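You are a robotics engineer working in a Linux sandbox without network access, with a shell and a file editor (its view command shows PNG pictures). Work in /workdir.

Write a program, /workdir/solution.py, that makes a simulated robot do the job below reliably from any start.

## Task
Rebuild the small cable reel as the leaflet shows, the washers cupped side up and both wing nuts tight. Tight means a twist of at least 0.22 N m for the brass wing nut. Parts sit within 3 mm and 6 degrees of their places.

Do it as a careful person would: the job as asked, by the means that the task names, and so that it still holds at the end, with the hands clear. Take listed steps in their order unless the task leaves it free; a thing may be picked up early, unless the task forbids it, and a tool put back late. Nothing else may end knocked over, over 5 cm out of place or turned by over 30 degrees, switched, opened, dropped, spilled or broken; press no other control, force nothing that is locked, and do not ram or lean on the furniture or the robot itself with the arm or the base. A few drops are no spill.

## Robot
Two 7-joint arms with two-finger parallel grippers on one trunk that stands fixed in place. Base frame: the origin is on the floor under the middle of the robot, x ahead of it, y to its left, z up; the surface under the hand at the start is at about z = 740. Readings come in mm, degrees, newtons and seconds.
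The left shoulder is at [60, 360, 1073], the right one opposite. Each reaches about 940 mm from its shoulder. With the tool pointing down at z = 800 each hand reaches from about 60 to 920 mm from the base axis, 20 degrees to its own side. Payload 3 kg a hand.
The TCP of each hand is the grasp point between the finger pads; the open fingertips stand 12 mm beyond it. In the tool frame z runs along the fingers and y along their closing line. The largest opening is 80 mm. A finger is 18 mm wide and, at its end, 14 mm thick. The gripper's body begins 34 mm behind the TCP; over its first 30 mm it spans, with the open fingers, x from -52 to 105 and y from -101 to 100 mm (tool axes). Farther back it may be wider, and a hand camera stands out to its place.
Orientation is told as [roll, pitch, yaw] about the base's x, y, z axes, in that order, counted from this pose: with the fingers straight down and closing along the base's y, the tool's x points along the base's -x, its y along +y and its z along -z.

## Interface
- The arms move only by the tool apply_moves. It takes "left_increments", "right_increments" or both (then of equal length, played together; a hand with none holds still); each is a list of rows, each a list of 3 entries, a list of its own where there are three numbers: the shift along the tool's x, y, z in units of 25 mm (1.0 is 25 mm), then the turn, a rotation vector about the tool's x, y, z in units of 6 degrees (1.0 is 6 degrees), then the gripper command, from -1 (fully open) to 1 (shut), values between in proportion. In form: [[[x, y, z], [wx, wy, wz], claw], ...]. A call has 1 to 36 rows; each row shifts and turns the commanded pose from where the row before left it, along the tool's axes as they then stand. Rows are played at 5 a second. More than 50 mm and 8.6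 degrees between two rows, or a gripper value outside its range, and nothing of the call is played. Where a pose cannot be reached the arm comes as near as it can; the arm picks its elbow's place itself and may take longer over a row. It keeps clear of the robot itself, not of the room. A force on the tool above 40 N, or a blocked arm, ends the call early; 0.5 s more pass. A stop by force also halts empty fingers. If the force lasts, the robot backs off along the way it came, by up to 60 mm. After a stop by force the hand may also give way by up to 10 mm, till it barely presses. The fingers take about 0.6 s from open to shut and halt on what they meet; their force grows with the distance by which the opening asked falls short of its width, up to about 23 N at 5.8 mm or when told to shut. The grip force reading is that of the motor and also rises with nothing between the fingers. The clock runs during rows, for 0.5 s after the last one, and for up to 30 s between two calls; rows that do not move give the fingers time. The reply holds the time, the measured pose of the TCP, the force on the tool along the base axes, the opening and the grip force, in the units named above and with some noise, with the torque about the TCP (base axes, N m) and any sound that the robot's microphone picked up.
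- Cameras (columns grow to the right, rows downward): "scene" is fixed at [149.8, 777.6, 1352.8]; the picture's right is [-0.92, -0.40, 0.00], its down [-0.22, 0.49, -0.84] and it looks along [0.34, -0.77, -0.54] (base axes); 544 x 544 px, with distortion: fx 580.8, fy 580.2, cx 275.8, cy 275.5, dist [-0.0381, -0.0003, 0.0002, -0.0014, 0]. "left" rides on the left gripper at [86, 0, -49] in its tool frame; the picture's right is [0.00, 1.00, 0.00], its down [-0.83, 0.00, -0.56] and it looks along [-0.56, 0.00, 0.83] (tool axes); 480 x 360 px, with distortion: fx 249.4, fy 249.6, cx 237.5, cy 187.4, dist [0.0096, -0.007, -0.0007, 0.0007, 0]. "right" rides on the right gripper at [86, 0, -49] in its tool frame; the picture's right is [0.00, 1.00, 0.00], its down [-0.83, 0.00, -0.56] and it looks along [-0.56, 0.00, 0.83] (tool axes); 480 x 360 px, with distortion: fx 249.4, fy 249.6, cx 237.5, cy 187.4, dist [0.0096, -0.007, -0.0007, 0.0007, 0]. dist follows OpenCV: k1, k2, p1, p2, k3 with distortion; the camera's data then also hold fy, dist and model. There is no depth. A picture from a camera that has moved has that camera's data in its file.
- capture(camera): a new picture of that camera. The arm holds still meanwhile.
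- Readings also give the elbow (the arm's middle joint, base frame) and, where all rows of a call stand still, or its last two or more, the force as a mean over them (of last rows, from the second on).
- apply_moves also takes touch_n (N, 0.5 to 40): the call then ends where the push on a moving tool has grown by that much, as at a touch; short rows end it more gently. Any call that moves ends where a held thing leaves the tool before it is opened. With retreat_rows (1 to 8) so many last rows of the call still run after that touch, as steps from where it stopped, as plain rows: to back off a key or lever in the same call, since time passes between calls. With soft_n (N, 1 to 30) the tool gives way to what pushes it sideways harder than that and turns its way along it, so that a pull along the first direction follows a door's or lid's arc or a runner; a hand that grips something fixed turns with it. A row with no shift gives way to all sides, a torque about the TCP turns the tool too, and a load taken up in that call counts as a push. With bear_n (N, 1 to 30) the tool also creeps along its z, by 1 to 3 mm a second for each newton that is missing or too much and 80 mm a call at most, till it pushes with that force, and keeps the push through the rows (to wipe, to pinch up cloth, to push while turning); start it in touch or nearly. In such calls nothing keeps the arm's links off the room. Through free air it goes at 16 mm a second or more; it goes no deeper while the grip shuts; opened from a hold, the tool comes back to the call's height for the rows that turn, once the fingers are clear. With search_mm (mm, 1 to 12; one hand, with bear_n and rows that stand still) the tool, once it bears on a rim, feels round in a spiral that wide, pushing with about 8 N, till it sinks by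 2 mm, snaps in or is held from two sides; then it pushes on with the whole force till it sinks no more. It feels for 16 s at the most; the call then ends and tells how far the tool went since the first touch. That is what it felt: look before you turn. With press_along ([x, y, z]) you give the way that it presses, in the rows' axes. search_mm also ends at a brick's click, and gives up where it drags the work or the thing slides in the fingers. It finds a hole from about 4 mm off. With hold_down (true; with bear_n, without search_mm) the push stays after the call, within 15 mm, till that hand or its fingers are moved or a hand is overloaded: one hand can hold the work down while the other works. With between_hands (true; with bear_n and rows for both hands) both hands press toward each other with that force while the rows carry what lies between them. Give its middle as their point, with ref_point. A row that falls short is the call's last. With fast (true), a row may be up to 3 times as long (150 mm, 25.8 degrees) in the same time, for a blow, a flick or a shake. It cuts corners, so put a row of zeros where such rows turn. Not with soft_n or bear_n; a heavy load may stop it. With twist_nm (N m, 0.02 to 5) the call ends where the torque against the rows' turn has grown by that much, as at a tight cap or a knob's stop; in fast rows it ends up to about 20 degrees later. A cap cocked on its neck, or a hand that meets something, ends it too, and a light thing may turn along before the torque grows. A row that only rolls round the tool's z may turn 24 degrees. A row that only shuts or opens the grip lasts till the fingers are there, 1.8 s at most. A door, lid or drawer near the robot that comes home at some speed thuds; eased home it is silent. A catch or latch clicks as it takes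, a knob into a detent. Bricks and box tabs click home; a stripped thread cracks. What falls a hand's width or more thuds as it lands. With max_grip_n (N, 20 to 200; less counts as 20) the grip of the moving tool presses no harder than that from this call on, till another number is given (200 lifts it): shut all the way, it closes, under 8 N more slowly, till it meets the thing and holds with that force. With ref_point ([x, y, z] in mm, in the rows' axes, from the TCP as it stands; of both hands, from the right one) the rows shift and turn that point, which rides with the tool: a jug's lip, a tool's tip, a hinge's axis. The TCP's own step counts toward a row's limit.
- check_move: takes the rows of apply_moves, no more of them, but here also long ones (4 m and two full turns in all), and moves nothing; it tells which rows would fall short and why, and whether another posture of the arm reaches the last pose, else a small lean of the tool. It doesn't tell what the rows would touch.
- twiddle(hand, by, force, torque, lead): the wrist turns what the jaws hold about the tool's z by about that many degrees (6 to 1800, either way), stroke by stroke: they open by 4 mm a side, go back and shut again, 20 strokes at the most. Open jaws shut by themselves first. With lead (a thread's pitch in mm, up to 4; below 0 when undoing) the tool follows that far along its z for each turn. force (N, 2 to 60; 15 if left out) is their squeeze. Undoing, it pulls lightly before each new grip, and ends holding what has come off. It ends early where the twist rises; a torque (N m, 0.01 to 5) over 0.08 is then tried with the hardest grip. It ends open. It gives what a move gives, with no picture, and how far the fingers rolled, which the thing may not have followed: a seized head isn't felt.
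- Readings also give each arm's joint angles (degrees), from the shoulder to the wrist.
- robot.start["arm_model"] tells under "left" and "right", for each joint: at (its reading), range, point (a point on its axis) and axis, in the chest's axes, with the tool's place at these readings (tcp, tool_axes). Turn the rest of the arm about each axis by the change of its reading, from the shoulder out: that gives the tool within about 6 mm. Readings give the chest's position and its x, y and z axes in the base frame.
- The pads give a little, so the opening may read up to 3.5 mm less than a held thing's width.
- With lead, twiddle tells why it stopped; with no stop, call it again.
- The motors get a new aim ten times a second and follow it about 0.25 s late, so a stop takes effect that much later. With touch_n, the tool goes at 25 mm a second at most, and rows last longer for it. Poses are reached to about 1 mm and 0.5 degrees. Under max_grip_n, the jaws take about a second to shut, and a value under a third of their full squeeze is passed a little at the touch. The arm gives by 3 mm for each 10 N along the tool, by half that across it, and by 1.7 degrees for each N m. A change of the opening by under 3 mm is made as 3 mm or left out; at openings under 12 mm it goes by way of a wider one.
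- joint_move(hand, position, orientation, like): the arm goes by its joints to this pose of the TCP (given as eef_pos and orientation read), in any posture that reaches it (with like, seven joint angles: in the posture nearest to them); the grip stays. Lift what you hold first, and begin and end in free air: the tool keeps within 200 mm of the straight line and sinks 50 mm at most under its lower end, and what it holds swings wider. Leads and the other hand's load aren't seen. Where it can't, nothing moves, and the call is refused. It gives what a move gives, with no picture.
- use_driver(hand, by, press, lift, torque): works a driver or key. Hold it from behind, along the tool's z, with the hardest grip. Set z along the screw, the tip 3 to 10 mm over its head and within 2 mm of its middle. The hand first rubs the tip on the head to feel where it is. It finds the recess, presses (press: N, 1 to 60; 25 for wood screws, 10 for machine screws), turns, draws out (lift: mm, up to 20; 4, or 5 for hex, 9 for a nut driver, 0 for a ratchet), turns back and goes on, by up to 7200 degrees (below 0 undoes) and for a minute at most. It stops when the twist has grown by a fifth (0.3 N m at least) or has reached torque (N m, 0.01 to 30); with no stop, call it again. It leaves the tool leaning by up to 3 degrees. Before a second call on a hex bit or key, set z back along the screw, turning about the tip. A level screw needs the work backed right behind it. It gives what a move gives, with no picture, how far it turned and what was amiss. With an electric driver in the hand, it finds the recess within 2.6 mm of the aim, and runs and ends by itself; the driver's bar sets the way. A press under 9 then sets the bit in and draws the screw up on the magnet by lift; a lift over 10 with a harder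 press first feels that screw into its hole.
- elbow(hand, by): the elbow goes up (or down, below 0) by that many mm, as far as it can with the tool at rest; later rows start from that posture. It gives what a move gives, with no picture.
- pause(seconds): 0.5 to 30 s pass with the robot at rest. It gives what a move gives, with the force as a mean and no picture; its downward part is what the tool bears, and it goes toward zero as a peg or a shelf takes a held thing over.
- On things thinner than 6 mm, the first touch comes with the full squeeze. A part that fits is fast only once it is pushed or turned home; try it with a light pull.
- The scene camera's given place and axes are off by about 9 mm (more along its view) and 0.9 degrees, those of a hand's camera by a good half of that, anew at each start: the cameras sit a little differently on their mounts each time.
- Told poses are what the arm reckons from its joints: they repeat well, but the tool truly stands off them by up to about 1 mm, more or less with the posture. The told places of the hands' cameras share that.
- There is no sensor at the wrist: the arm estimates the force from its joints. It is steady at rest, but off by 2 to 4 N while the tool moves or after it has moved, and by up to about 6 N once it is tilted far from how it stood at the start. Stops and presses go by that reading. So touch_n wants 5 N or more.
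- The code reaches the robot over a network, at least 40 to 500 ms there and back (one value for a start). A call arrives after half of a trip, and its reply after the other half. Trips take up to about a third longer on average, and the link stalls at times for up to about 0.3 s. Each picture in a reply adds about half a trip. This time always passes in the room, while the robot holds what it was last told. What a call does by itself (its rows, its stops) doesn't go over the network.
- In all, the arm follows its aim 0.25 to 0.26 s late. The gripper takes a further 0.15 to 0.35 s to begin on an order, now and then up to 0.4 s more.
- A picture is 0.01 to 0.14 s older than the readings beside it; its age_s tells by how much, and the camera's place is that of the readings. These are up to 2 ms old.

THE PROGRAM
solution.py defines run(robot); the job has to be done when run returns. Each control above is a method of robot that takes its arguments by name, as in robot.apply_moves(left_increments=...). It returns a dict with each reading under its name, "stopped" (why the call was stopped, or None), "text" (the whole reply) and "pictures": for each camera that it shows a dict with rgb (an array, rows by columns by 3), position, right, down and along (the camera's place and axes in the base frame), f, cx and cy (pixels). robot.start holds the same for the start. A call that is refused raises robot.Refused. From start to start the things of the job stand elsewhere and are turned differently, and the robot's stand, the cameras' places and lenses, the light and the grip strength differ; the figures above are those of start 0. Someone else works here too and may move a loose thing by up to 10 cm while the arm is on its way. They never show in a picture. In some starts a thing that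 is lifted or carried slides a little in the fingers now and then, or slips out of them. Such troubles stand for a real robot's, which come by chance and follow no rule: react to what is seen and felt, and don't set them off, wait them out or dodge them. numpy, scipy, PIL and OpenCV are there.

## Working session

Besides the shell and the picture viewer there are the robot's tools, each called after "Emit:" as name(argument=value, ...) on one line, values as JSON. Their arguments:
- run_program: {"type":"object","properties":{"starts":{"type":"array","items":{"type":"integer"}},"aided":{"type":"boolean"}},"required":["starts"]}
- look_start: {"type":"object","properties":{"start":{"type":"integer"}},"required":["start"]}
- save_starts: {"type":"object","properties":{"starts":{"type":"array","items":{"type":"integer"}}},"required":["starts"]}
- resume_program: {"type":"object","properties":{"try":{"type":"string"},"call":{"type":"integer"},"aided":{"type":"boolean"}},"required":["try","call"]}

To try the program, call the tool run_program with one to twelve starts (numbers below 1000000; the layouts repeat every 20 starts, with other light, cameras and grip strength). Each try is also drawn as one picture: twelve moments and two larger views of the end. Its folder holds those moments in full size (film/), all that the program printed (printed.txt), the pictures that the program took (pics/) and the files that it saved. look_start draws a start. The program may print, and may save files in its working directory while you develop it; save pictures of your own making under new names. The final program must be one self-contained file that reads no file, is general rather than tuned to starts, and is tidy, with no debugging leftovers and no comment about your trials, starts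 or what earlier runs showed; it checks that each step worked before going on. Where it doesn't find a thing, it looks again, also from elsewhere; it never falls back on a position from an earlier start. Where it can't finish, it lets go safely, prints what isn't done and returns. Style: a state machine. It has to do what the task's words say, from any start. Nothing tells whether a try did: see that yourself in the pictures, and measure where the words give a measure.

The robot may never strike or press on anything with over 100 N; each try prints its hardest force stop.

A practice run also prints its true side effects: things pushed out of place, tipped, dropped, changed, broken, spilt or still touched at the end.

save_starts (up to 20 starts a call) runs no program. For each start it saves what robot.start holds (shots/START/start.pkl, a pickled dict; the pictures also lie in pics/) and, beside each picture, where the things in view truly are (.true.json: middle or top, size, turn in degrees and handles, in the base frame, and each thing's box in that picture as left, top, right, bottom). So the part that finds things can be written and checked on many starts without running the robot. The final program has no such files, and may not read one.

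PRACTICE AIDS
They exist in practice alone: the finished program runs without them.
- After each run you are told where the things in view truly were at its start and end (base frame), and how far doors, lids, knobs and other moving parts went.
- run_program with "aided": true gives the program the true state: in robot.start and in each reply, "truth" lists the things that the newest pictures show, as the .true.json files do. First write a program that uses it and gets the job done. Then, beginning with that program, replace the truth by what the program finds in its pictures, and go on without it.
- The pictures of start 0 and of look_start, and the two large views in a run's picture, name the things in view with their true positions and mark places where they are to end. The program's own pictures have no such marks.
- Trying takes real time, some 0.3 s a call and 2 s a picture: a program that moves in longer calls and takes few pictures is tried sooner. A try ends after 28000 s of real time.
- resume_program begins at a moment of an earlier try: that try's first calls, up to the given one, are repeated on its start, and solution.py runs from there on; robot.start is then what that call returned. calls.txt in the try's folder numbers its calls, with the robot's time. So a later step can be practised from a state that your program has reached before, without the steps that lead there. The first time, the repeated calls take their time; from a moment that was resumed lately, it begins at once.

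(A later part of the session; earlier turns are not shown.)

Emit:
run_program(starts=[131,112,113,114,115,116,117,118,119,122,128,151], aided=false)

```text
start 131: the program ran to its end; ended at 1282 s after 843 calls; force stops 0; side effects: none; picture: runs/062_start131/film.png
truly, at the start (base frame, mm): bolted reel flange middle [506.0, 104.0, 803.0], turned 116.0 degrees; reel stave middle [426.0, 449.0, 801.0], turned -2.0 degrees; reel stave middle [423.0, 381.0, 801.0], turned -2.0 degrees; reel stave middle [421.0, 313.0, 801.0], turned -2.0 degrees; reel stave middle [546.0, 444.0, 801.0], turned -2.0 degrees; reel stave middle [543.0, 376.0, 801.0], turned -2.0 degrees; reel stave middle [541.0, 308.0, 801.0], turned -2.0 degrees; loose reel flange middle [547.0, -195.0, 790.0], turned -91.0 degrees; cupped washer middle [392.0, -110.0, 761.0], turned -91.0 degrees; cupped washer middle [391.0, -162.0, 761.0], turned -91.0 degrees; brass wing nut middle [469.0, -285.0, 757.0], turned 73.0 degrees; brass wing nut middle [397.0, -250.0, 757.0], turned -20.0 degrees; stave board middle [483.0, 379.0, 750.0], turned -92.0 degrees; flange board middle [502.0, -194.0, 762.0], turned -91.0 degrees; leaflet middle [803.0, 115.0, 873.0], turned -97.0 degrees
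truly, at the end (base frame, mm): bolted reel flange middle [504.0, 120.0, 803.0], turned 99.0 degrees; reel stave middle [458.0, 85.0, 797.0], turned 39.0 degrees; reel stave middle [495.0, 178.0, 797.0], turned -81.0 degrees; reel stave middle [558.0, 100.0, 797.0], turned 159.0 degrees; reel stave middle [450.0, 142.0, 797.0], turned -22.0 degrees; reel stave middle [549.0, 157.0, 797.0], turned -141.0 degrees; reel stave middle [512.0, 64.0, 797.0], turned -81.0 degrees; loose reel flange middle [504.0, 121.0, 843.0], turned -81.0 degrees; cupped washer middle [498.0, 154.0, 851.0], turned -128.0 degrees; cupped washer middle [509.0, 87.0, 851.0], turned -126.0 degrees; brass wing nut middle [509.0, 87.0, 861.0], turned -27.0 degrees; brass wing nut middle [499.0, 154.0, 861.0], turned -91.0 degrees; flange board middle [502.0, -194.0, 762.0], turned -91.0 degrees; stave board middle [483.0, 379.0, 750.0], turned -92.0 degrees
take_stave: the left hand did not get through: stopped in row 4 (left hand): the held thing left the tool; the commanded pose is now the measured one
take_nut: the fingers met something over the wing nut
The reel is rebuilt and both wing nuts are tight.

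start 112: the program ran to its end; ended at 1420 s after 874 calls; force stops 0; side effects: none; picture: runs/062_start112/film.png
truly, at the start (base frame, mm): bolted reel flange middle [425.0, 27.0, 803.0], turned 19.0 degrees; reel stave middle [431.0, 363.0, 801.0], turned 8.0 degrees; reel stave middle [440.0, 295.0, 801.0], turned 8.0 degrees; reel stave middle [450.0, 228.0, 801.0], turned 8.0 degrees; reel stave middle [550.0, 379.0, 801.0], turned 8.0 degrees; reel stave middle [559.0, 312.0, 801.0], turned 8.0 degrees; reel stave middle [569.0, 245.0, 801.0], turned 8.0 degrees; loose reel flange middle [564.0, -256.0, 790.0], turned -88.0 degrees; cupped washer middle [404.0, -179.0, 761.0], turned -88.0 degrees; cupped washer middle [406.0, -231.0, 761.0], turned -88.0 degrees; brass wing nut middle [461.0, -317.0, 757.0], turned -77.0 degrees; brass wing nut middle [425.0, -365.0, 757.0], turned -104.0 degrees; stave board middle [500.0, 304.0, 750.0], turned -82.0 degrees; flange board middle [519.0, -257.0, 762.0], turned -88.0 degrees; leaflet middle [806.0, -10.0, 873.0], turned -85.0 degrees
truly, at the end (base frame, mm): bolted reel flange middle [442.0, 42.0, 803.0], turned 9.0 degrees; reel stave middle [422.0, -12.0, 797.0], turned -111.0 degrees; reel stave middle [406.0, 87.0, 797.0], turned -51.0 degrees; reel stave middle [500.0, 51.0, 797.0], turned -171.0 degrees; reel stave middle [479.0, -3.0, 797.0], turned 129.0 degrees; reel stave middle [386.0, 33.0, 797.0], turned 8.0 degrees; reel stave middle [463.0, 96.0, 797.0], turned -112.0 degrees; loose reel flange middle [443.0, 42.0, 843.0], turned -171.0 degrees; cupped washer middle [409.0, 37.0, 851.0], turned -110.0 degrees; cupped washer middle [476.0, 48.0, 851.0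], turned -103.0 degrees; brass wing nut middle [476.0, 47.0, 861.0], turned -76.0 degrees; brass wing nut middle [409.0, 37.0, 861.0], turned -70.0 degrees; flange board middle [519.0, -258.0, 762.0], turned -88.0 degrees; stave board middle [500.0, 304.0, 750.0], turned -82.0 degrees
set_stave: the left hand did not get through: stopped in row 16 (left hand): the held thing left the tool; the commanded pose is now the measured one
The reel is rebuilt and both wing nuts are tight.

start 113: the program ran to its end; ended at 934 s after 457 calls; force stops 0; side effects: none; picture: runs/062_start113/film.png
truly, at the start (base frame, mm): bolted reel flange middle [541.0, 10.0, 803.0], turned -174.0 degrees; reel stave middle [504.0, 387.0, 801.0], turned -3.0 degrees; reel stave middle [501.0, 319.0, 801.0], turned -3.0 degrees; reel stave middle [498.0, 251.0, 801.0], turned -3.0 degrees; reel stave middle [624.0, 382.0, 801.0], turned -3.0 degrees; reel stave middle [621.0, 314.0, 801.0], turned -3.0 degrees; reel stave middle [618.0, 246.0, 801.0], turned -3.0 degrees; loose reel flange middle [578.0, -236.0, 790.0], turned -85.0 degrees; cupped washer middle [414.0, -167.0, 761.0], turned -85.0 degrees; cupped washer middle [419.0, -219.0, 761.0], turned -85.0 degrees; brass wing nut middle [423.0, -275.0, 762.0], turned 5.0 degrees; brass wing nut middle [428.0, -329.0, 762.0], turned 5.0 degrees; flange board middle [533.0, -240.0, 762.0], turned -85.0 degrees; stave board middle [561.0, 317.0, 750.0], turned -93.0 degrees; leaflet middle [820.0, -41.0, 873.0], turned -86.0 degrees
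truly, at the end (base frame, mm): bolted reel flange middle [542.0, 10.0, 803.0], turned -175.0 degrees; reel stave middle [518.0, -42.0, 797.0], turned -115.0 degrees; reel stave middle [508.0, 58.0, 797.0], turned -54.0 degrees; reel stave middle [600.0, 16.0, 797.0], turned -174.0 degrees; reel stave middle [576.0, -36.0, 797.0], turned -55.0 degrees; reel stave middle [484.0, 5.0, 797.0], turned 5.0 degrees; reel stave middle [566.0, 63.0, 797.0], turned -114.0 degrees; loose reel flange middle [542.0, 10.0, 843.0], turned -175.0 degrees; cupped washer middle [576.0, 14.0, 851.0], turned -113.0 degrees; brass wing nut middle [572.0, -132.0, 756.0], turned -3.0 degrees; brass wing nut middle [428.0, -329.0, 762.0], turned 5.0 degrees; flange board middle [533.0, -240.0, 762.0], turned -85.0 degrees; stave board middle [561.0, 317.0, 750.0], turned -93.0 degrees
take_nut: the right hand did not get through: stopped in row 5 (right hand): the held thing left the tool; the commanded pose is now the measured one
take_nut: the wing nut is not where it was
Not done: 2 wing nut(s) to tighten, 1 last check to pass

start 114: the program ran to its end; ended at 1605 s after 826 calls; force stops 0; side effects: none; picture: runs/062_start114/film.png
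truly, at the start (base frame, mm): bolted reel flange middle [620.0, -8.0, 803.0], turned -171.0 degrees; reel stave middle [560.0, 319.0, 801.0], turned 2.0 degrees; reel stave middle [563.0, 251.0, 801.0], turned 2.0 degrees; reel stave middle [566.0, 183.0, 801.0], turned 2.0 degrees; reel stave middle [680.0, 324.0, 801.0], turned 2.0 degrees; reel stave middle [683.0, 256.0, 801.0], turned 2.0 degrees; reel stave middle [686.0, 188.0, 801.0], turned 2.0 degrees; loose reel flange middle [670.0, -259.0, 790.0], turned -90.0 degrees; cupped washer middle [513.0, -178.0, 761.0], turned -90.0 degrees; cupped washer middle [513.0, -230.0, 761.0], turned -90.0 degrees; brass wing nut middle [560.0, -294.0, 757.0], turned -76.0 degrees; brass wing nut middle [513.0, -340.0, 762.0], turned 0.0 degrees; stave board middle [623.0, 254.0, 750.0], turned -88.0 degrees; flange board middle [625.0, -259.0, 762.0], turned -90.0 degrees; leaflet middle [944.0, -115.0, 873.0], turned -80.0 degrees
truly, at the end (base frame, mm): bolted reel flange middle [615.0, 3.0, 803.0], turned -175.0 degrees; reel stave middle [590.0, -49.0, 797.0], turned -115.0 degrees; reel stave middle [582.0, 51.0, 797.0], turned -56.0 degrees; reel stave middle [672.0, 8.0, 797.0], turned -175.0 degrees; reel stave middle [647.0, -44.0, 797.0], turned -55.0 degrees; reel stave middle [557.0, -1.0, 797.0], turned 5.0 degrees; reel stave middle [639.0, 56.0, 797.0], turned -115.0 degrees; loose reel flange middle [615.0, 4.0, 843.0], turned -176.0 degrees; cupped washer middle [581.0, 1.0, 851.0], turned -114.0 degrees; cupped washer middle [648.0, 7.0, 851.0], turned -116.0 degrees; brass wing nut middle [649.0, 6.0, 861.0], turned -70.0 degrees; brass wing nut middle [581.0, 1.0, 861.0], turned -39.0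 degrees; flange board middle [625.0, -260.0, 762.0], turned -90.0 degrees; stave board middle [623.0, 254.0, 750.0], turned -88.0 degrees
The reel is rebuilt and both wing nuts are tight.

start 115: the program ran to its end; ended at 1600 s after 866 calls; force stops 0; side effects: none; picture: runs/062_start115/film.png
truly, at the start (base frame, mm): bolted reel flange middle [454.0, -19.0, 803.0], turned 108.0 degrees; reel stave middle [364.0, 325.0, 801.0], turned 1.0 degrees; reel stave middle [364.0, 257.0, 801.0], turned 1.0 degrees; reel stave middle [365.0, 189.0, 801.0], turned 1.0 degrees; reel stave middle [484.0, 326.0, 801.0], turned 1.0 degrees; reel stave middle [484.0, 258.0, 801.0], turned 1.0 degrees; reel stave middle [485.0, 190.0, 801.0], turned 1.0 degrees; loose reel flange middle [506.0, -303.0, 790.0], turned -97.0 degrees; cupped washer middle [361.0, -201.0, 761.0], turned -97.0 degrees; cupped washer middle [354.0, -253.0, 761.0], turned -97.0 degrees; brass wing nut middle [418.0, -393.0, 757.0], turned 8.0 degrees; flange board middle [461.0, -297.0, 762.0], turned -97.0 degrees; leaflet middle [755.0, -31.0, 873.0], turned -91.0 degrees; stave board middle [424.0, 258.0, 750.0], turned -89.0 degrees
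truly, at the end (base frame, mm): bolted reel flange middle [463.0, -15.0, 803.0], turned 103.0 degrees; reel stave middle [421.0, -55.0, 797.0], turned 44.0 degrees; reel stave middle [449.0, 41.0, 797.0], turned -77.0 degrees; reel stave middle [518.0, -32.0, 797.0], turned 163.0 degrees; reel stave middle [407.0, 2.0, 797.0], turned -17.0 degrees; reel stave middle [505.0, 25.0, 797.0], turned -136.0 degrees; reel stave middle [476.0, -71.0, 797.0], turned -77.0 degrees; loose reel flange middle [462.0, -15.0, 843.0], turned -76.0 degrees; cupped washer middle [455.0, 18.0, 851.0], turned -116.0 degrees; cupped washer middle [470.0, -48.0, 851.0], turned -111.0 degrees; brass wing nut middle [455.0, 18.0, 861.0], turned -79.0 degrees; brass wing nut middle [470.0, -48.0, 861.0], turned -12.0 degrees; flange board middle [460.0, -297.0, 762.0], turned -97.0 degrees; stave board middle [424.0, 258.0, 750.0], turned -89.0 degrees; leaflet middle [755.0, -31.0, 873.0], turned -91.0 degrees
take_washer: the washer is not where it was
take_washer: the washer is not where it was
take_washer: the washer is not where it was
take_washer: the washer is not where it was
take_washer: the washer is not where it was
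take_washer: the washer is not where it was
The reel is rebuilt and both wing nuts are tight.

start 116: the program ran to its end; ended at 1474 s after 799 calls; force stops 0; side effects: none; picture: runs/062_start116/film.png
truly, at the start (base frame, mm): bolted reel flange middle [385.0, -83.0, 803.0], turned -62.0 degrees; reel stave middle [394.0, 295.0, 801.0], turned -8.0 degrees; reel stave middle [384.0, 227.0, 801.0], turned -8.0 degrees; reel stave middle [375.0, 160.0, 801.0], turned -8.0 degrees; reel stave middle [513.0, 278.0, 801.0], turned -8.0 degrees; reel stave middle [503.0, 210.0, 801.0], turned -8.0 degrees; reel stave middle [493.0, 143.0, 801.0], turned -8.0 degrees; loose reel flange middle [510.0, -349.0, 790.0], turned -89.0 degrees; cupped washer middle [351.0, -271.0, 761.0], turned -89.0 degrees; cupped washer middle [352.0, -323.0, 761.0], turned -89.0 degrees; brass wing nut middle [349.0, -445.0, 757.0], turned 157.0 degrees; brass wing nut middle [415.0, -442.0, 757.0], turned 168.0 degrees; flange board middle [465.0, -350.0, 762.0], turned -89.0 degrees; stave board middle [444.0, 219.0, 750.0], turned -98.0 degrees; leaflet middle [733.0, -8.0, 873.0], turned -91.0 degrees
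truly, at the end (base frame, mm): bolted reel flange middle [400.0, -91.0, 803.0], turned -71.0 degrees; reel stave middle [343.0, -80.0, 797.0], turned -11.0 degrees; reel stave middle [438.0, -48.0, 797.0], turned -131.0 degrees; reel stave middle [418.0, -146.0, 797.0], turned 109.0 degrees; reel stave middle [361.0, -135.0, 797.0], turned -131.0 degrees; reel stave middle [381.0, -37.0, 797.0], turned -71.0 degrees; reel stave middle [456.0, -103.0, 797.0], turned 169.0 degrees; loose reel flange middle [399.0, -92.0, 843.0], turned -71.0 degrees; cupped washer middle [388.0, -60.0, 851.0], turned -104.0 degrees; cupped washer middle [411.0, -123.0, 851.0], turned -89.0 degrees; brass wing nut middle [389.0, -59.0, 861.0], turned -77.0 degrees; brass wing nut middle [411.0, -123.0, 861.0], turned -41.0 degrees; flange board middle [467.0, -351.0, 762.0], turned -88.0 degrees; stave board middle [444.0, 219.0, 750.0], turned -98.0 degrees; leaflet middle [733.0, -8.0, 873.0], turned -91.0 degrees
set_stave: the left hand did not get through: stopped in row 4 (left hand): the held thing left the tool; the commanded pose is now the measured one
take_nut: the right hand did not get through: stopped in row 5 (right hand): the held thing left the tool; the commanded pose is now the measured one
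The reel is rebuilt and both wing nuts are tight.

start 117: the program ran to its end; ended at 1264 s after 811 calls; force stops 0; side effects: none; picture: runs/062_start117/film.png
truly, at the start (base frame, mm): bolted reel flange middle [502.0, 104.0, 803.0], turned 116.0 degrees; reel stave middle [442.0, 454.0, 801.0], turned -1.0 degrees; reel stave middle [441.0, 386.0, 801.0], turned -1.0 degrees; reel stave middle [439.0, 318.0, 801.0], turned -1.0 degrees; reel stave middle [562.0, 452.0, 801.0], turned -1.0 degrees; reel stave middle [561.0, 384.0, 801.0], turned -1.0 degrees; reel stave middle [559.0, 316.0, 801.0], turned -1.0 degrees; loose reel flange middle [531.0, -185.0, 790.0], turned -87.0 degrees; cupped washer middle [369.0, -112.0, 761.0], turned -87.0 degrees; cupped washer middle [372.0, -164.0, 761.0], turned -87.0 degrees; brass wing nut middle [483.0, -308.0, 748.0], turned 80.0 degrees; brass wing nut middle [420.0, -263.0, 757.0], turned 67.0 degrees; stave board middle [501.0, 385.0, 750.0], turned -91.0 degrees; flange board middle [486.0, -187.0, 762.0], turned -87.0 degrees; leaflet middle [802.0, 108.0, 873.0], turned -87.0 degrees
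truly, at the end (base frame, mm): bolted reel flange middle [506.0, 127.0, 803.0], turned 96.0 degrees; reel stave middle [459.0, 93.0, 797.0], turned 37.0 degrees; reel stave middle [500.0, 185.0, 797.0], turned -84.0 degrees; reel stave middle [559.0, 104.0, 797.0], turned 157.0 degrees; reel stave middle [453.0, 151.0, 797.0], turned -24.0 degrees; reel stave middle [553.0, 162.0, 797.0], turned -143.0 degrees; reel stave middle [512.0, 70.0, 797.0], turned -84.0 degrees; loose reel flange middle [506.0, 128.0, 843.0], turned -84.0 degrees; cupped washer middle [502.0, 161.0, 851.0], turned -125.0 degrees; cupped washer middle [510.0, 94.0, 851.0], turned -121.0 degrees; brass wing nut middle [502.0, 161.0, 861.0], turned -88.0 degrees; brass wing nut middle [510.0, 94.0, 861.0], turned -27.0 degrees; flange board middle [486.0, -187.0, 762.0], turned -87.0 degrees; stave board middle [501.0, 385.0, 750.0], turned -91.0 degrees
The reel is rebuilt and both wing nuts are tight.

start 118: the program ran to its end; ended at 1512 s after 810 calls; force stops 0; side effects: none; picture: runs/062_start118/film.png
truly, at the start (base frame, mm): bolted reel flange middle [483.0, -88.0, 803.0], turned 31.0 degrees; reel stave middle [359.0, 265.0, 801.0], turned 3.0 degrees; reel stave middle [363.0, 197.0, 801.0], turned 3.0 degrees; reel stave middle [366.0, 129.0, 801.0], turned 3.0 degrees; reel stave middle [479.0, 271.0, 801.0], turned 3.0 degrees; reel stave middle [482.0, 203.0, 801.0], turned 3.0 degrees; reel stave middle [486.0, 136.0, 801.0], turned 3.0 degrees; loose reel flange middle [476.0, -367.0, 790.0], turned -94.0 degrees; cupped washer middle [325.0, -274.0, 761.0], turned -94.0 degrees; cupped washer middle [321.0, -326.0, 761.0], turned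 -94.0 degrees; brass wing nut middle [439.0, -481.0, 748.0], turned -166.0 degrees; brass wing nut middle [339.0, -437.0, 757.0], turned 30.0 degrees; leaflet middle [756.0, 10.0, 873.0], turned -96.0 degrees; stave board middle [422.0, 200.0, 750.0], turned -87.0 degrees; flange board middle [431.0, -364.0, 762.0], turned -94.0 degrees
truly, at the end (base frame, mm): bolted reel flange middle [483.0, -88.0, 803.0], turned 30.0 degrees; reel stave middle [533.0, -118.0, 797.0], turned 150.0 degrees; reel stave middle [433.0, -117.0, 797.0], turned 30.0 degrees; reel stave middle [483.0, -30.0, 797.0], turned -90.0 degrees; reel stave middle [483.0, -146.0, 797.0], turned -91.0 degrees; reel stave middle [433.0, -59.0, 797.0], turned -31.0 degrees; reel stave middle [533.0, -59.0, 797.0], turned -150.0 degrees; loose reel flange middle [483.0, -88.0, 843.0], turned -150.0 degrees; cupped washer middle [512.0, -71.0, 851.0], turned -111.0 degrees; cupped washer middle [454.0, -104.0, 851.0], turned 63.0 degrees; brass wing nut middle [513.0, -71.0, 861.0], turned -88.0 degrees; brass wing nut middle [454.0, -105.0, 861.0], turned -20.0 degrees; flange board middle [432.0, -362.0, 762.0], turned -95.0 degrees; stave board middle [422.0, 200.0, 750.0], turned -87.0 degrees
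set_washer: the washer is not to be seen in the fingers
The reel is rebuilt and both wing nuts are tight.

start 119: the program ran to its end; ended at 1340 s after 833 calls; force stops 0; side effects: none; picture: runs/062_start119/film.png
truly, at the start (base frame, mm): bolted reel flange middle [598.0, -18.0, 803.0], turned -18.0 degrees; reel stave middle [552.0, 354.0, 801.0], turned -1.0 degrees; reel stave middle [550.0, 286.0, 801.0], turned -1.0 degrees; reel stave middle [549.0, 218.0, 801.0], turned -1.0 degrees; reel stave middle [672.0, 351.0, 801.0], turned -1.0 degrees; reel stave middle [670.0, 283.0, 801.0], turned -1.0 degrees; reel stave middle [669.0, 215.0, 801.0], turned -1.0 degrees; loose reel flange middle [635.0, -359.0, 790.0], turned -110.0 degrees; cupped washer middle [515.0, -229.0, 761.0], turned -110.0 degrees; cupped washer middle [497.0, -278.0, 761.0], turned -110.0 degrees; brass wing nut middle [467.0, -403.0, 757.0], turned -49.0 degrees; brass wing nut middle [508.0, -424.0, 757.0], turned 99.0 degrees; stave board middle [610.0, 285.0, 750.0], turned -91.0 degrees; flange board middle [592.0, -344.0, 762.0], turned -110.0 degrees
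truly, at the end (base frame, mm): bolted reel flange middle [594.0, -16.0, 803.0], turned -28.0 degrees; reel stave middle [545.0, -46.0, 797.0], turned 32.0 degrees; reel stave middle [592.0, 42.0, 797.0], turned -88.0 degrees; reel stave middle [645.0, -43.0, 797.0], turned 152.0 degrees; reel stave middle [595.0, -74.0, 797.0], turned -88.0 degrees; reel stave middle [543.0, 12.0, 797.0], turned -29.0 degrees; reel stave middle [644.0, 15.0, 797.0], turned -148.0 degrees; loose reel flange middle [594.0, -15.0, 843.0], turned 152.0 degrees; cupped washer middle [565.0, 0.0, 851.0], turned -128.0 degrees; cupped washer middle [625.0, -32.0, 851.0], turned -128.0 degrees; brass wing nut middle [624.0, -32.0, 861.0], turned -97.0 degrees; brass wing nut middle [564.0, 0.0, 861.0], turned -38.0 degrees; flange board middle [594.0, -343.0, 762.0], turned -110.0 degrees; stave board middle [610.0, 285.0, 750.0], turned -91.0 degrees
set_stave: the left hand did not get through: stopped in row 3 (left hand): the held thing left the tool; the commanded pose is now the measured one
lay_nut: the right hand did not get through: stopped in row 5 (right hand): the held thing left the tool; the commanded pose is now the measured one
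take_nut: the fingers met something over the wing nut
The reel is rebuilt and both wing nuts are tight.

start 122: the program ran to its end; ended at 1161 s after 720 calls; force stops 0; side effects: none; picture: runs/062_start122/film.png
truly, at the start (base frame, mm): bolted reel flange middle [451.0, 83.0, 803.0], turned -68.0 degrees; reel stave middle [422.0, 444.0, 801.0], turned 7.0 degrees; reel stave middle [430.0, 377.0, 801.0], turned 7.0 degrees; reel stave middle [438.0, 309.0, 801.0], turned 7.0 degrees; reel stave middle [541.0, 459.0, 801.0], turned 7.0 degrees; reel stave middle [549.0, 391.0, 801.0], turned 7.0 degrees; reel stave middle [557.0, 324.0, 801.0], turned 7.0 degrees; loose reel flange middle [543.0, -191.0, 790.0], turned -88.0 degrees; cupped washer middle [382.0, -115.0, 761.0], turned -88.0 degrees; cupped washer middle [385.0, -167.0, 761.0], turned -88.0 degrees; brass wing nut middle [387.0, -223.0, 762.0], turned 2.0 degrees; brass wing nut middle [442.0, -306.0, 757.0], turned -26.0 degrees; flange board middle [498.0, -192.0, 762.0], turned -88.0 degrees; stave board middle [489.0, 384.0, 750.0], turned -83.0 degrees; leaflet middle [770.0, 56.0, 873.0], turned -88.0 degrees
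truly, at the end (base frame, mm): bolted reel flange middle [447.0, 71.0, 803.0], turned -74.0 degrees; reel stave middle [390.0, 85.0, 797.0], turned -14.0 degrees; reel stave middle [487.0, 112.0, 797.0], turned -134.0 degrees; reel stave middle [463.0, 15.0, 797.0], turned -73.0 degrees; reel stave middle [406.0, 29.0, 797.0], turned 46.0 degrees; reel stave middle [430.0, 126.0, 797.0], turned -74.0 degrees; reel stave middle [502.0, 57.0, 797.0], turned 166.0 degrees; loose reel flange middle [446.0, 71.0, 843.0], turned -74.0 degrees; cupped washer middle [437.0, 103.0, 851.0], turned -112.0 degrees; cupped washer middle [456.0, 38.0, 851.0], turned -107.0 degrees; brass wing nut middle [437.0, 104.0, 861.0], turned -49.0 degrees; brass wing nut middle [456.0, 38.0, 861.0], turned -30.0 degrees; flange board middle [498.0, -192.0, 762.0], turned -88.0 degrees; stave board middle [489.0, 384.0, 750.0], turned -83.0 degrees
The reel is rebuilt and both wing nuts are tight.

start 128: the program ran to its end; ended at 1314 s after 750 calls; force stops 1, the hardest at 40 N; side effects: none; picture: runs/062_start128/film.png
truly, at the start (base frame, mm): bolted reel flange middle [460.0, 69.0, 803.0], turned -46.0 degrees; reel stave middle [421.0, 420.0, 801.0], turned 2.0 degrees; reel stave middle [424.0, 353.0, 801.0], turned 2.0 degrees; reel stave middle [426.0, 285.0, 801.0], turned 2.0 degrees; reel stave middle [541.0, 425.0, 801.0], turned 2.0 degrees; reel stave middle [544.0, 357.0, 801.0], turned 2.0 degrees; reel stave middle [546.0, 289.0, 801.0], turned 2.0 degrees; loose reel flange middle [514.0, -201.0, 790.0], turned -90.0 degrees; cupped washer middle [356.0, -120.0, 761.0], turned -90.0 degrees; cupped washer middle [357.0, -172.0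, 761.0], turned -90.0 degrees; brass wing nut middle [409.0, -249.0, 757.0], turned 86.0 degrees; brass wing nut middle [368.0, -311.0, 757.0], turned 67.0 degrees; stave board middle [484.0, 355.0, 750.0], turned -88.0 degrees; flange board middle [469.0, -201.0, 762.0], turned -90.0 degrees; leaflet middle [798.0, 111.0, 873.0], turned -85.0 degrees
truly, at the end (base frame, mm): bolted reel flange middle [470.0, 62.0, 803.0], turned -49.0 degrees; reel stave middle [413.0, 51.0, 797.0], turned 11.0 degrees; reel stave middle [488.0, 117.0, 797.0], turned -108.0 degrees; reel stave middle [509.0, 19.0, 797.0], turned 132.0 degrees; reel stave middle [452.0, 8.0, 797.0], turned -108.0 degrees; reel stave middle [431.0, 105.0, 797.0], turned -48.0 degrees; reel stave middle [527.0, 74.0, 797.0], turned -168.0 degrees; loose reel flange middle [470.0, 63.0, 843.0], turned -48.0 degrees; cupped washer middle [447.0, 88.0, 851.0], turned -109.0 degrees; cupped washer middle [492.0, 37.0, 851.0], turned -107.0 degrees; brass wing nut middle [492.0, 37.0, 861.0], turned -19.0 degrees; brass wing nut middle [447.0, 88.0, 861.0], turned -63.0 degrees; flange board middle [468.0, -203.0, 762.0], turned -90.0 degrees; stave board middle [484.0, 355.0, 750.0], turned -88.0 degrees
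The reel is rebuilt and both wing nuts are tight.

start 151: the program ran to its end; ended at 1188 s after 763 calls; force stops 0; side effects: none; picture: runs/062_start151/film.png
truly, at the start (base frame, mm): bolted reel flange middle [506.0, 104.0, 803.0], turned 116.0 degrees; reel stave middle [426.0, 449.0, 801.0], turned -2.0 degrees; reel stave middle [423.0, 381.0, 801.0], turned -2.0 degrees; reel stave middle [421.0, 313.0, 801.0], turned -2.0 degrees; reel stave middle [546.0, 444.0, 801.0], turned -2.0 degrees; reel stave middle [543.0, 376.0, 801.0], turned -2.0 degrees; reel stave middle [541.0, 308.0, 801.0], turned -2.0 degrees; loose reel flange middle [547.0, -195.0, 790.0], turned -91.0 degrees; cupped washer middle [392.0, -110.0, 761.0], turned -91.0 degrees; cupped washer middle [391.0, -162.0, 761.0], turned -91.0 degrees; brass wing nut middle [469.0, -285.0, 757.0], turned 73.0 degrees; brass wing nut middle [397.0, -250.0, 757.0], turned -20.0 degrees; stave board middle [483.0, 379.0, 750.0], turned -92.0 degrees; flange board middle [502.0, -194.0, 762.0], turned -91.0 degrees; leaflet middle [803.0, 115.0, 873.0], turned -97.0 degrees
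truly, at the end (base frame, mm): bolted reel flange middle [505.0, 94.0, 803.0], turned 106.0 degrees; reel stave middle [465.0, 52.0, 797.0], turned 47.0 degrees; reel stave middle [489.0, 149.0, 797.0], turned -74.0 degrees; reel stave middle [562.0, 80.0, 797.0], turned 166.0 degrees; reel stave middle [449.0, 107.0, 797.0], turned -14.0 degrees; reel stave middle [545.0, 136.0, 797.0], turned -133.0 degrees; reel stave middle [521.0, 38.0, 797.0], turned -73.0 degrees; loose reel flange middle [505.0, 94.0, 843.0], turned -73.0 degrees; cupped washer middle [495.0, 126.0, 851.0], turned -112.0 degrees; cupped washer middle [515.0, 62.0, 851.0], turned -115.0 degrees; brass wing nut middle [515.0, 61.0, 861.0], turned -13.0 degrees; brass wing nut middle [496.0, 127.0, 861.0], turned -83.0 degrees; flange board middle [501.0, -192.0, 762.0], turned -92.0 degrees; stave board middle [483.0, 379.0, 750.0], turned -92.0 degrees
The reel is rebuilt and both wing nuts are tight.
```

```bash
cd /workdir; awk '{printf "%s:%s ", $1, substr($4,1,1)} END {print ""}' runs/062_start113/calls.txt | cut -c900-; ls runs/062_start113/pics | grep png | tr '\n' ' '; cat dev/mont.py; cat dev/vm.py; cat runs/062_start113/pics/$(ls runs/062_start113/pics | grep json | tail -1)
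```

```text
 169:a 170:a 171:c 172:a 173:c 174:a 175:a 176:a 177:a 178:a 179:c 180:a 181:c 182:a 183:c 184:a 185:c 186:a 187:c 188:a 189:a 190:a 191:a 192:a 193:a 194:a 195:a 196:c 197:a 198:c 199:a 200:c 201:a 202:c 203:a 204:c 205:a 206:a 207:a 208:a 209:a 210:c 211:c 212:a 213:a 214:a 215:a 216:a 217:a 218:a 219:e 220:c 221:a 222:c 223:a 224:a 225:a 226:a 227:c 228:a 229:c 230:a 231:c 232:a 233:c 234:a 235:a 236:a 237:a 238:a 239:a 240:a 241:a 242:a 243:a 244:a 245:c 246:a 247:c 248:a 249:c 250:a 251:c 252:a 253:a 254:a 255:a 256:a 257:a 258:a 259:a 260:a 261:a 262:a 263:c 264:a 265:c 266:a 267:c 268:a 269:c 270:a 271:a 272:a 273:a 274:a 275:a 276:a 277:a 278:a 279:a 280:a 281:c 282:a 283:c 284:a 285:c 286:a 287:c 288:a 289:a 290:a 291:a 292:a 293:a 294:a 295:a 296:a 297:a 298:a 299:c 300:a 301:c 302:a 303:c 304:a 305:c 306:a 307:a 308:a 309:a 310:a 311:a 312:a 313:a 314:a 315:a 316:a 317:c 318:a 319:c 320:a 321:c 322:a 323:c 324:a 325:a 326:a 327:a 328:a 329:a 330:a 331:a 332:a 333:a 334:a 335:c 336:a 337:c 338:a 339:c 340:a 341:e 342:c 343:a 344:a 345:a 346:a 347:a 348:a 349:a 350:a 351:a 352:a 353:a 354:c 355:a 356:c 357:a 358:c 359:a 360:c 361:a 362:a 363:a 364:a 365:a 366:a 367:a 368:a 369:a 370:a 371:a 372:c 373:a 374:c 375:a 376:c 377:a 378:c 379:a 380:a 381:a 382:a 383:a 384:a 385:a 386:a 387:a 388:a 389:a 390:c 391:a 392:c 393:a 394:c 395:a 396:e 397:c 398:a 399:a 400:a 401:a 402:a 403:a 404:a 405:a 406:a 407:a 408:a 409:c 410:a 411:c 412:a 413:c 414:a 415:e 416:c 417:a 418:a 419:a 420:a 421:a 422:a 423:a 424:a 425:a 426:a 427:a 428:c 429:a 430:c 431:a 432:c 433:a 434:e 435:c 436:a 437:a 438:a 439:a 440:a 441:a 442:a 443:a 444:a 445:a 446:a 447:c 448:a 449:c 450:a 451:a 452:a 453:a 454:a 455:a 456:a 457:a 
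000_left.png 000_right.png 000_scene.png 002_right.png 005_right.png 007_right.png 010_right.png 014_left.png 018_left.png 021_left.png 023_left.png 026_left.png 028_left.png 036_left.png 038_left.png 046_left.png 049_left.png 057_left.png 059_left.png 067_left.png 070_left.png 077_left.png 080_left.png 087_left.png 089_left.png 097_left.png 099_left.png 106_left.png 108_left.png 116_left.png 118_left.png 125_left.png 127_left.png 134_left.png 137_left.png 143_left.png 149_left.png 153_left.png 154_right.png 162_left.png 163_right.png 172_left.png 173_right.png 177_right.png 179_right.png 186_right.png 188_right.png 194_right.png 197_right.png 199_right.png 205_right.png 208_right.png 214_right.png 216_right.png 218_right.png 221_right.png 223_right.png 233_right.png 235_right.png 237_right.png 239_right.png 241_right.png 248_right.png 259_right.png 261_right.png 266_right.png 268_right.png 271_right.png 273_right.png 286_right.png 288_right.png 290_right.png 292_right.png 305_right.png 308_right.png 310_right.png 312_right.png 325_right.png 327_right.png 329_right.png 331_right.png 344_right.png 346_right.png 348_right.png 350_right.png 363_right.png 365_right.png 368_right.png 370_right.png 382_right.png 385_right.png 387_right.png 390_right.png 403_right.png 405_right.png 407_right.png 409_right.png 422_right.png 424_right.png 426_right.png 428_right.png 441_right.png 443_right.png 445_right.png 448_right.png 460_right.png 463_right.png 465_right.png 468_right.png 480_right.png 482_right.png 484_right.png 488_right.png 500_right.png 502_right.png import sys,cv2,numpy as np
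# usage: mont.py out cols scale rot files...
out,cols,sc,ro=sys.argv[1],int(sys.argv[2]),float(sys.argv[3]),int(sys.argv[4])
ims=[]
for f in sys.argv[5:]:
    im=cv2.imread(f)
    if ro: im=im[::-1,::-1]
    im=cv2.resize(im,None,fx=sc,fy=sc,interpolation=cv2.INTER_CUBIC if sc>1 else cv2.INTER_AREA)
    cv2.putText(im,f.split('/')[-1][:-4],(3,12),0,0.45,(0,0,255),1)
    ims.append(im)
h=max(i.shape[0] for i in ims);w=max(i.shape[1] for i in ims)
ims=[cv2.copyMakeBorder(i,0,h-i.shape[0],0,w-i.shape[1],0) for i in ims]
while len(ims)%cols: ims.append(ims[0]*0)
cv2.imwrite(out,np.vstack([np.hstack(ims[i:i+cols]) for i in range(0,len(ims),cols)]))
import sys,cv2,numpy as np,pickle
# usage: vm.py out cols scale v-files...   (pictures turned by 180 degrees)
out,cols,sc=sys.argv[1],int(sys.argv[2]),float(sys.argv[3])
ims=[]
for f in sys.argv[4:]:
    b=None
    if ':' in f: f,b=f.split(':')
    d=pickle.load(open(f,'rb')); im=d['pic']['rgb'][...,::-1]
    if d['side']!='scene': im=im[::-1,::-1]
    if b: x0,y0,x1,y1=map(int,b.split(',')); im=im[y0:y1,x0:x1]
    im=cv2.resize(im,None,fx=sc,fy=sc,interpolation=cv2.INTER_CUBIC if sc>1 else cv2.INTER_AREA)
    cv2.putText(im,'/'.join(f.split('/')[-2:])[:-4],(3,12),0,0.45,(0,0,255),1)
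    ims.append(im)
h=max(i.shape[0] for i in ims);w=max(i.shape[1] for i in ims)
ims=[cv2.copyMakeBorder(i,0,h-i.shape[0],0,w-i.shape[1],0) for i in ims]
while len(ims)%cols: ims.append(ims[0]*0)
cv2.imwrite(out,np.vstack([np.hstack(ims[i:i+cols]) for i in range(0,len(ims),cols)]))
{"position": [427.8, -264.2, 1071.4], "right": [-0.2556, 0.9667, 0.0137], "down": [0.9356, 0.2438, 0.2552], "along": [0.2434, 0.0781, -0.9668], "f": 249.4, "cx": 237.5, "cy": 187.4, "fy": 249.6, "dist": [0.0096, -0.007, -0.0007, 0.0007, 0], "model": "radial", "age_s": 0.043}
```

View /workdir/runs/062_start113/film.png

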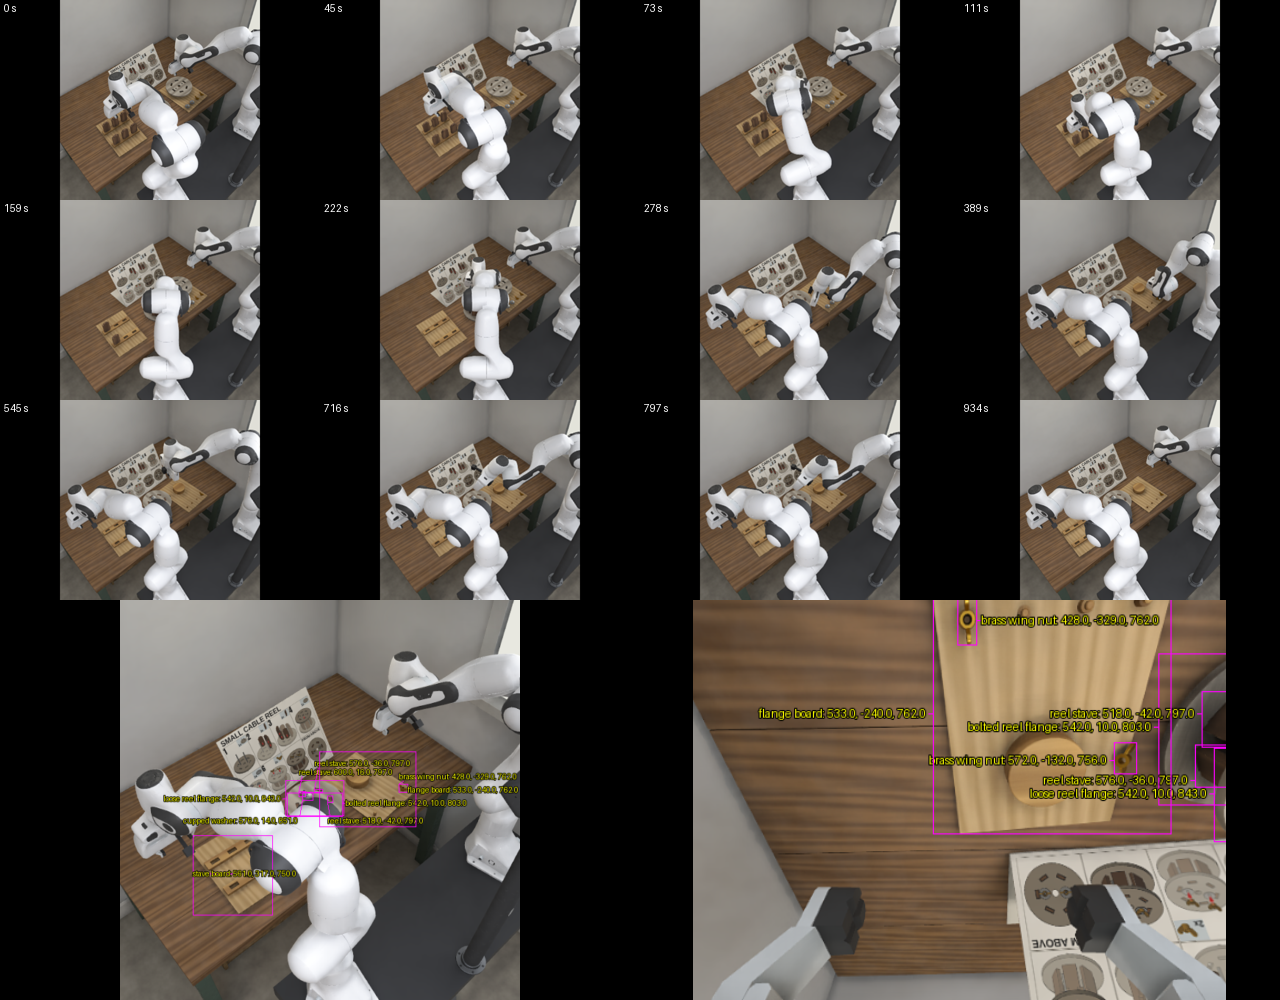

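```bash
cd /workdir; p=runs/062_start113/pics; python3 dev/mont.py m.png 4 0.7 1 $p/{216,218,221,223,237,239,241,248,266,268,271,273,290,292,310,312,348,350,484,488}_right.png
```

```text
(no output)
```

View /workdir/m.png

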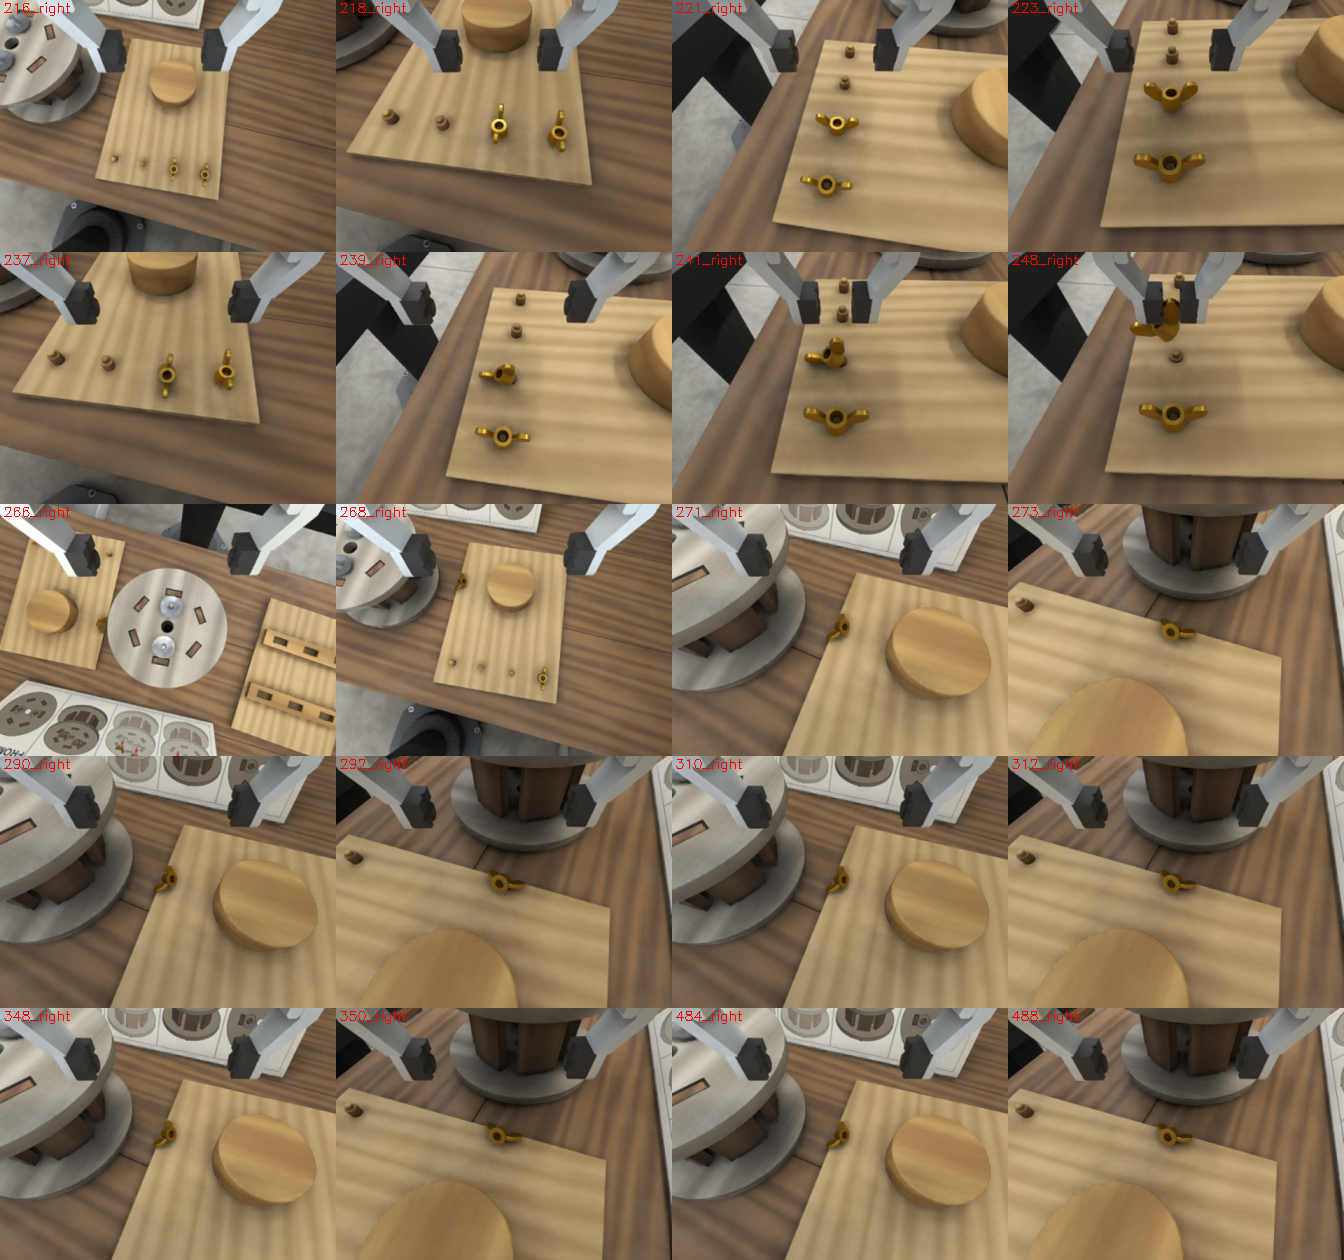

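```bash
cd /workdir; p=runs/062_start115/pics; ls $p | grep right.png | sed 's/_right.png//' | tr '\n' ' ' | cut -c1-330; echo; python3 dev/mont.py m.png 5 0.55 1 $(ls $p/*right.png | sed -n 9,38p); for r in 062_start118 059_start103; do ls runs/$r/pics | grep right.png | sed 's/_right.png//' | tr '\n' ' ' | cut -c1-200; echo; done; python3 dev/mont.py m2.png 5 0.55 1 $(ls runs/062_start118/pics/*right.png | sed -n 9,23p) $(ls runs/059_start103/pics/*right.png | sed -n 9,23p)
```

```text
000 002 005 007 010 156 165 175 179 181 183 189 191 193 195 201 203 206 212 214 221 223 227 229 235 237 239 242 247 249 251 254 259 261 263 266 271 273 275 278 284 286 292 295 299 301 303 305 311 320 322 324 330 339 341 344 349 351 357 359 366 372 379 385 392 398 404 411 417 419 421 423 425 427 434 436 438 440 442 444 451 462 49

000 002 004 007 010 157 166 176 180 182 189 194 202 204 207 213 218 224 226 228 235 237 244 246 248 250 252 259 269 271 273 278 288 290 292 298 300 306 308 315 321 328 334 341 347 354 360 362 364 366 

000 002 004 007 009 160 169 178 182 184 191 193 200 202 204 211 215 216 219 225 227 229 232 234 239 249 251 254 260 270 272 274 280 283 289 291 299 305 312 318 325 331 338 344 346 348 350 352 355 361 
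```

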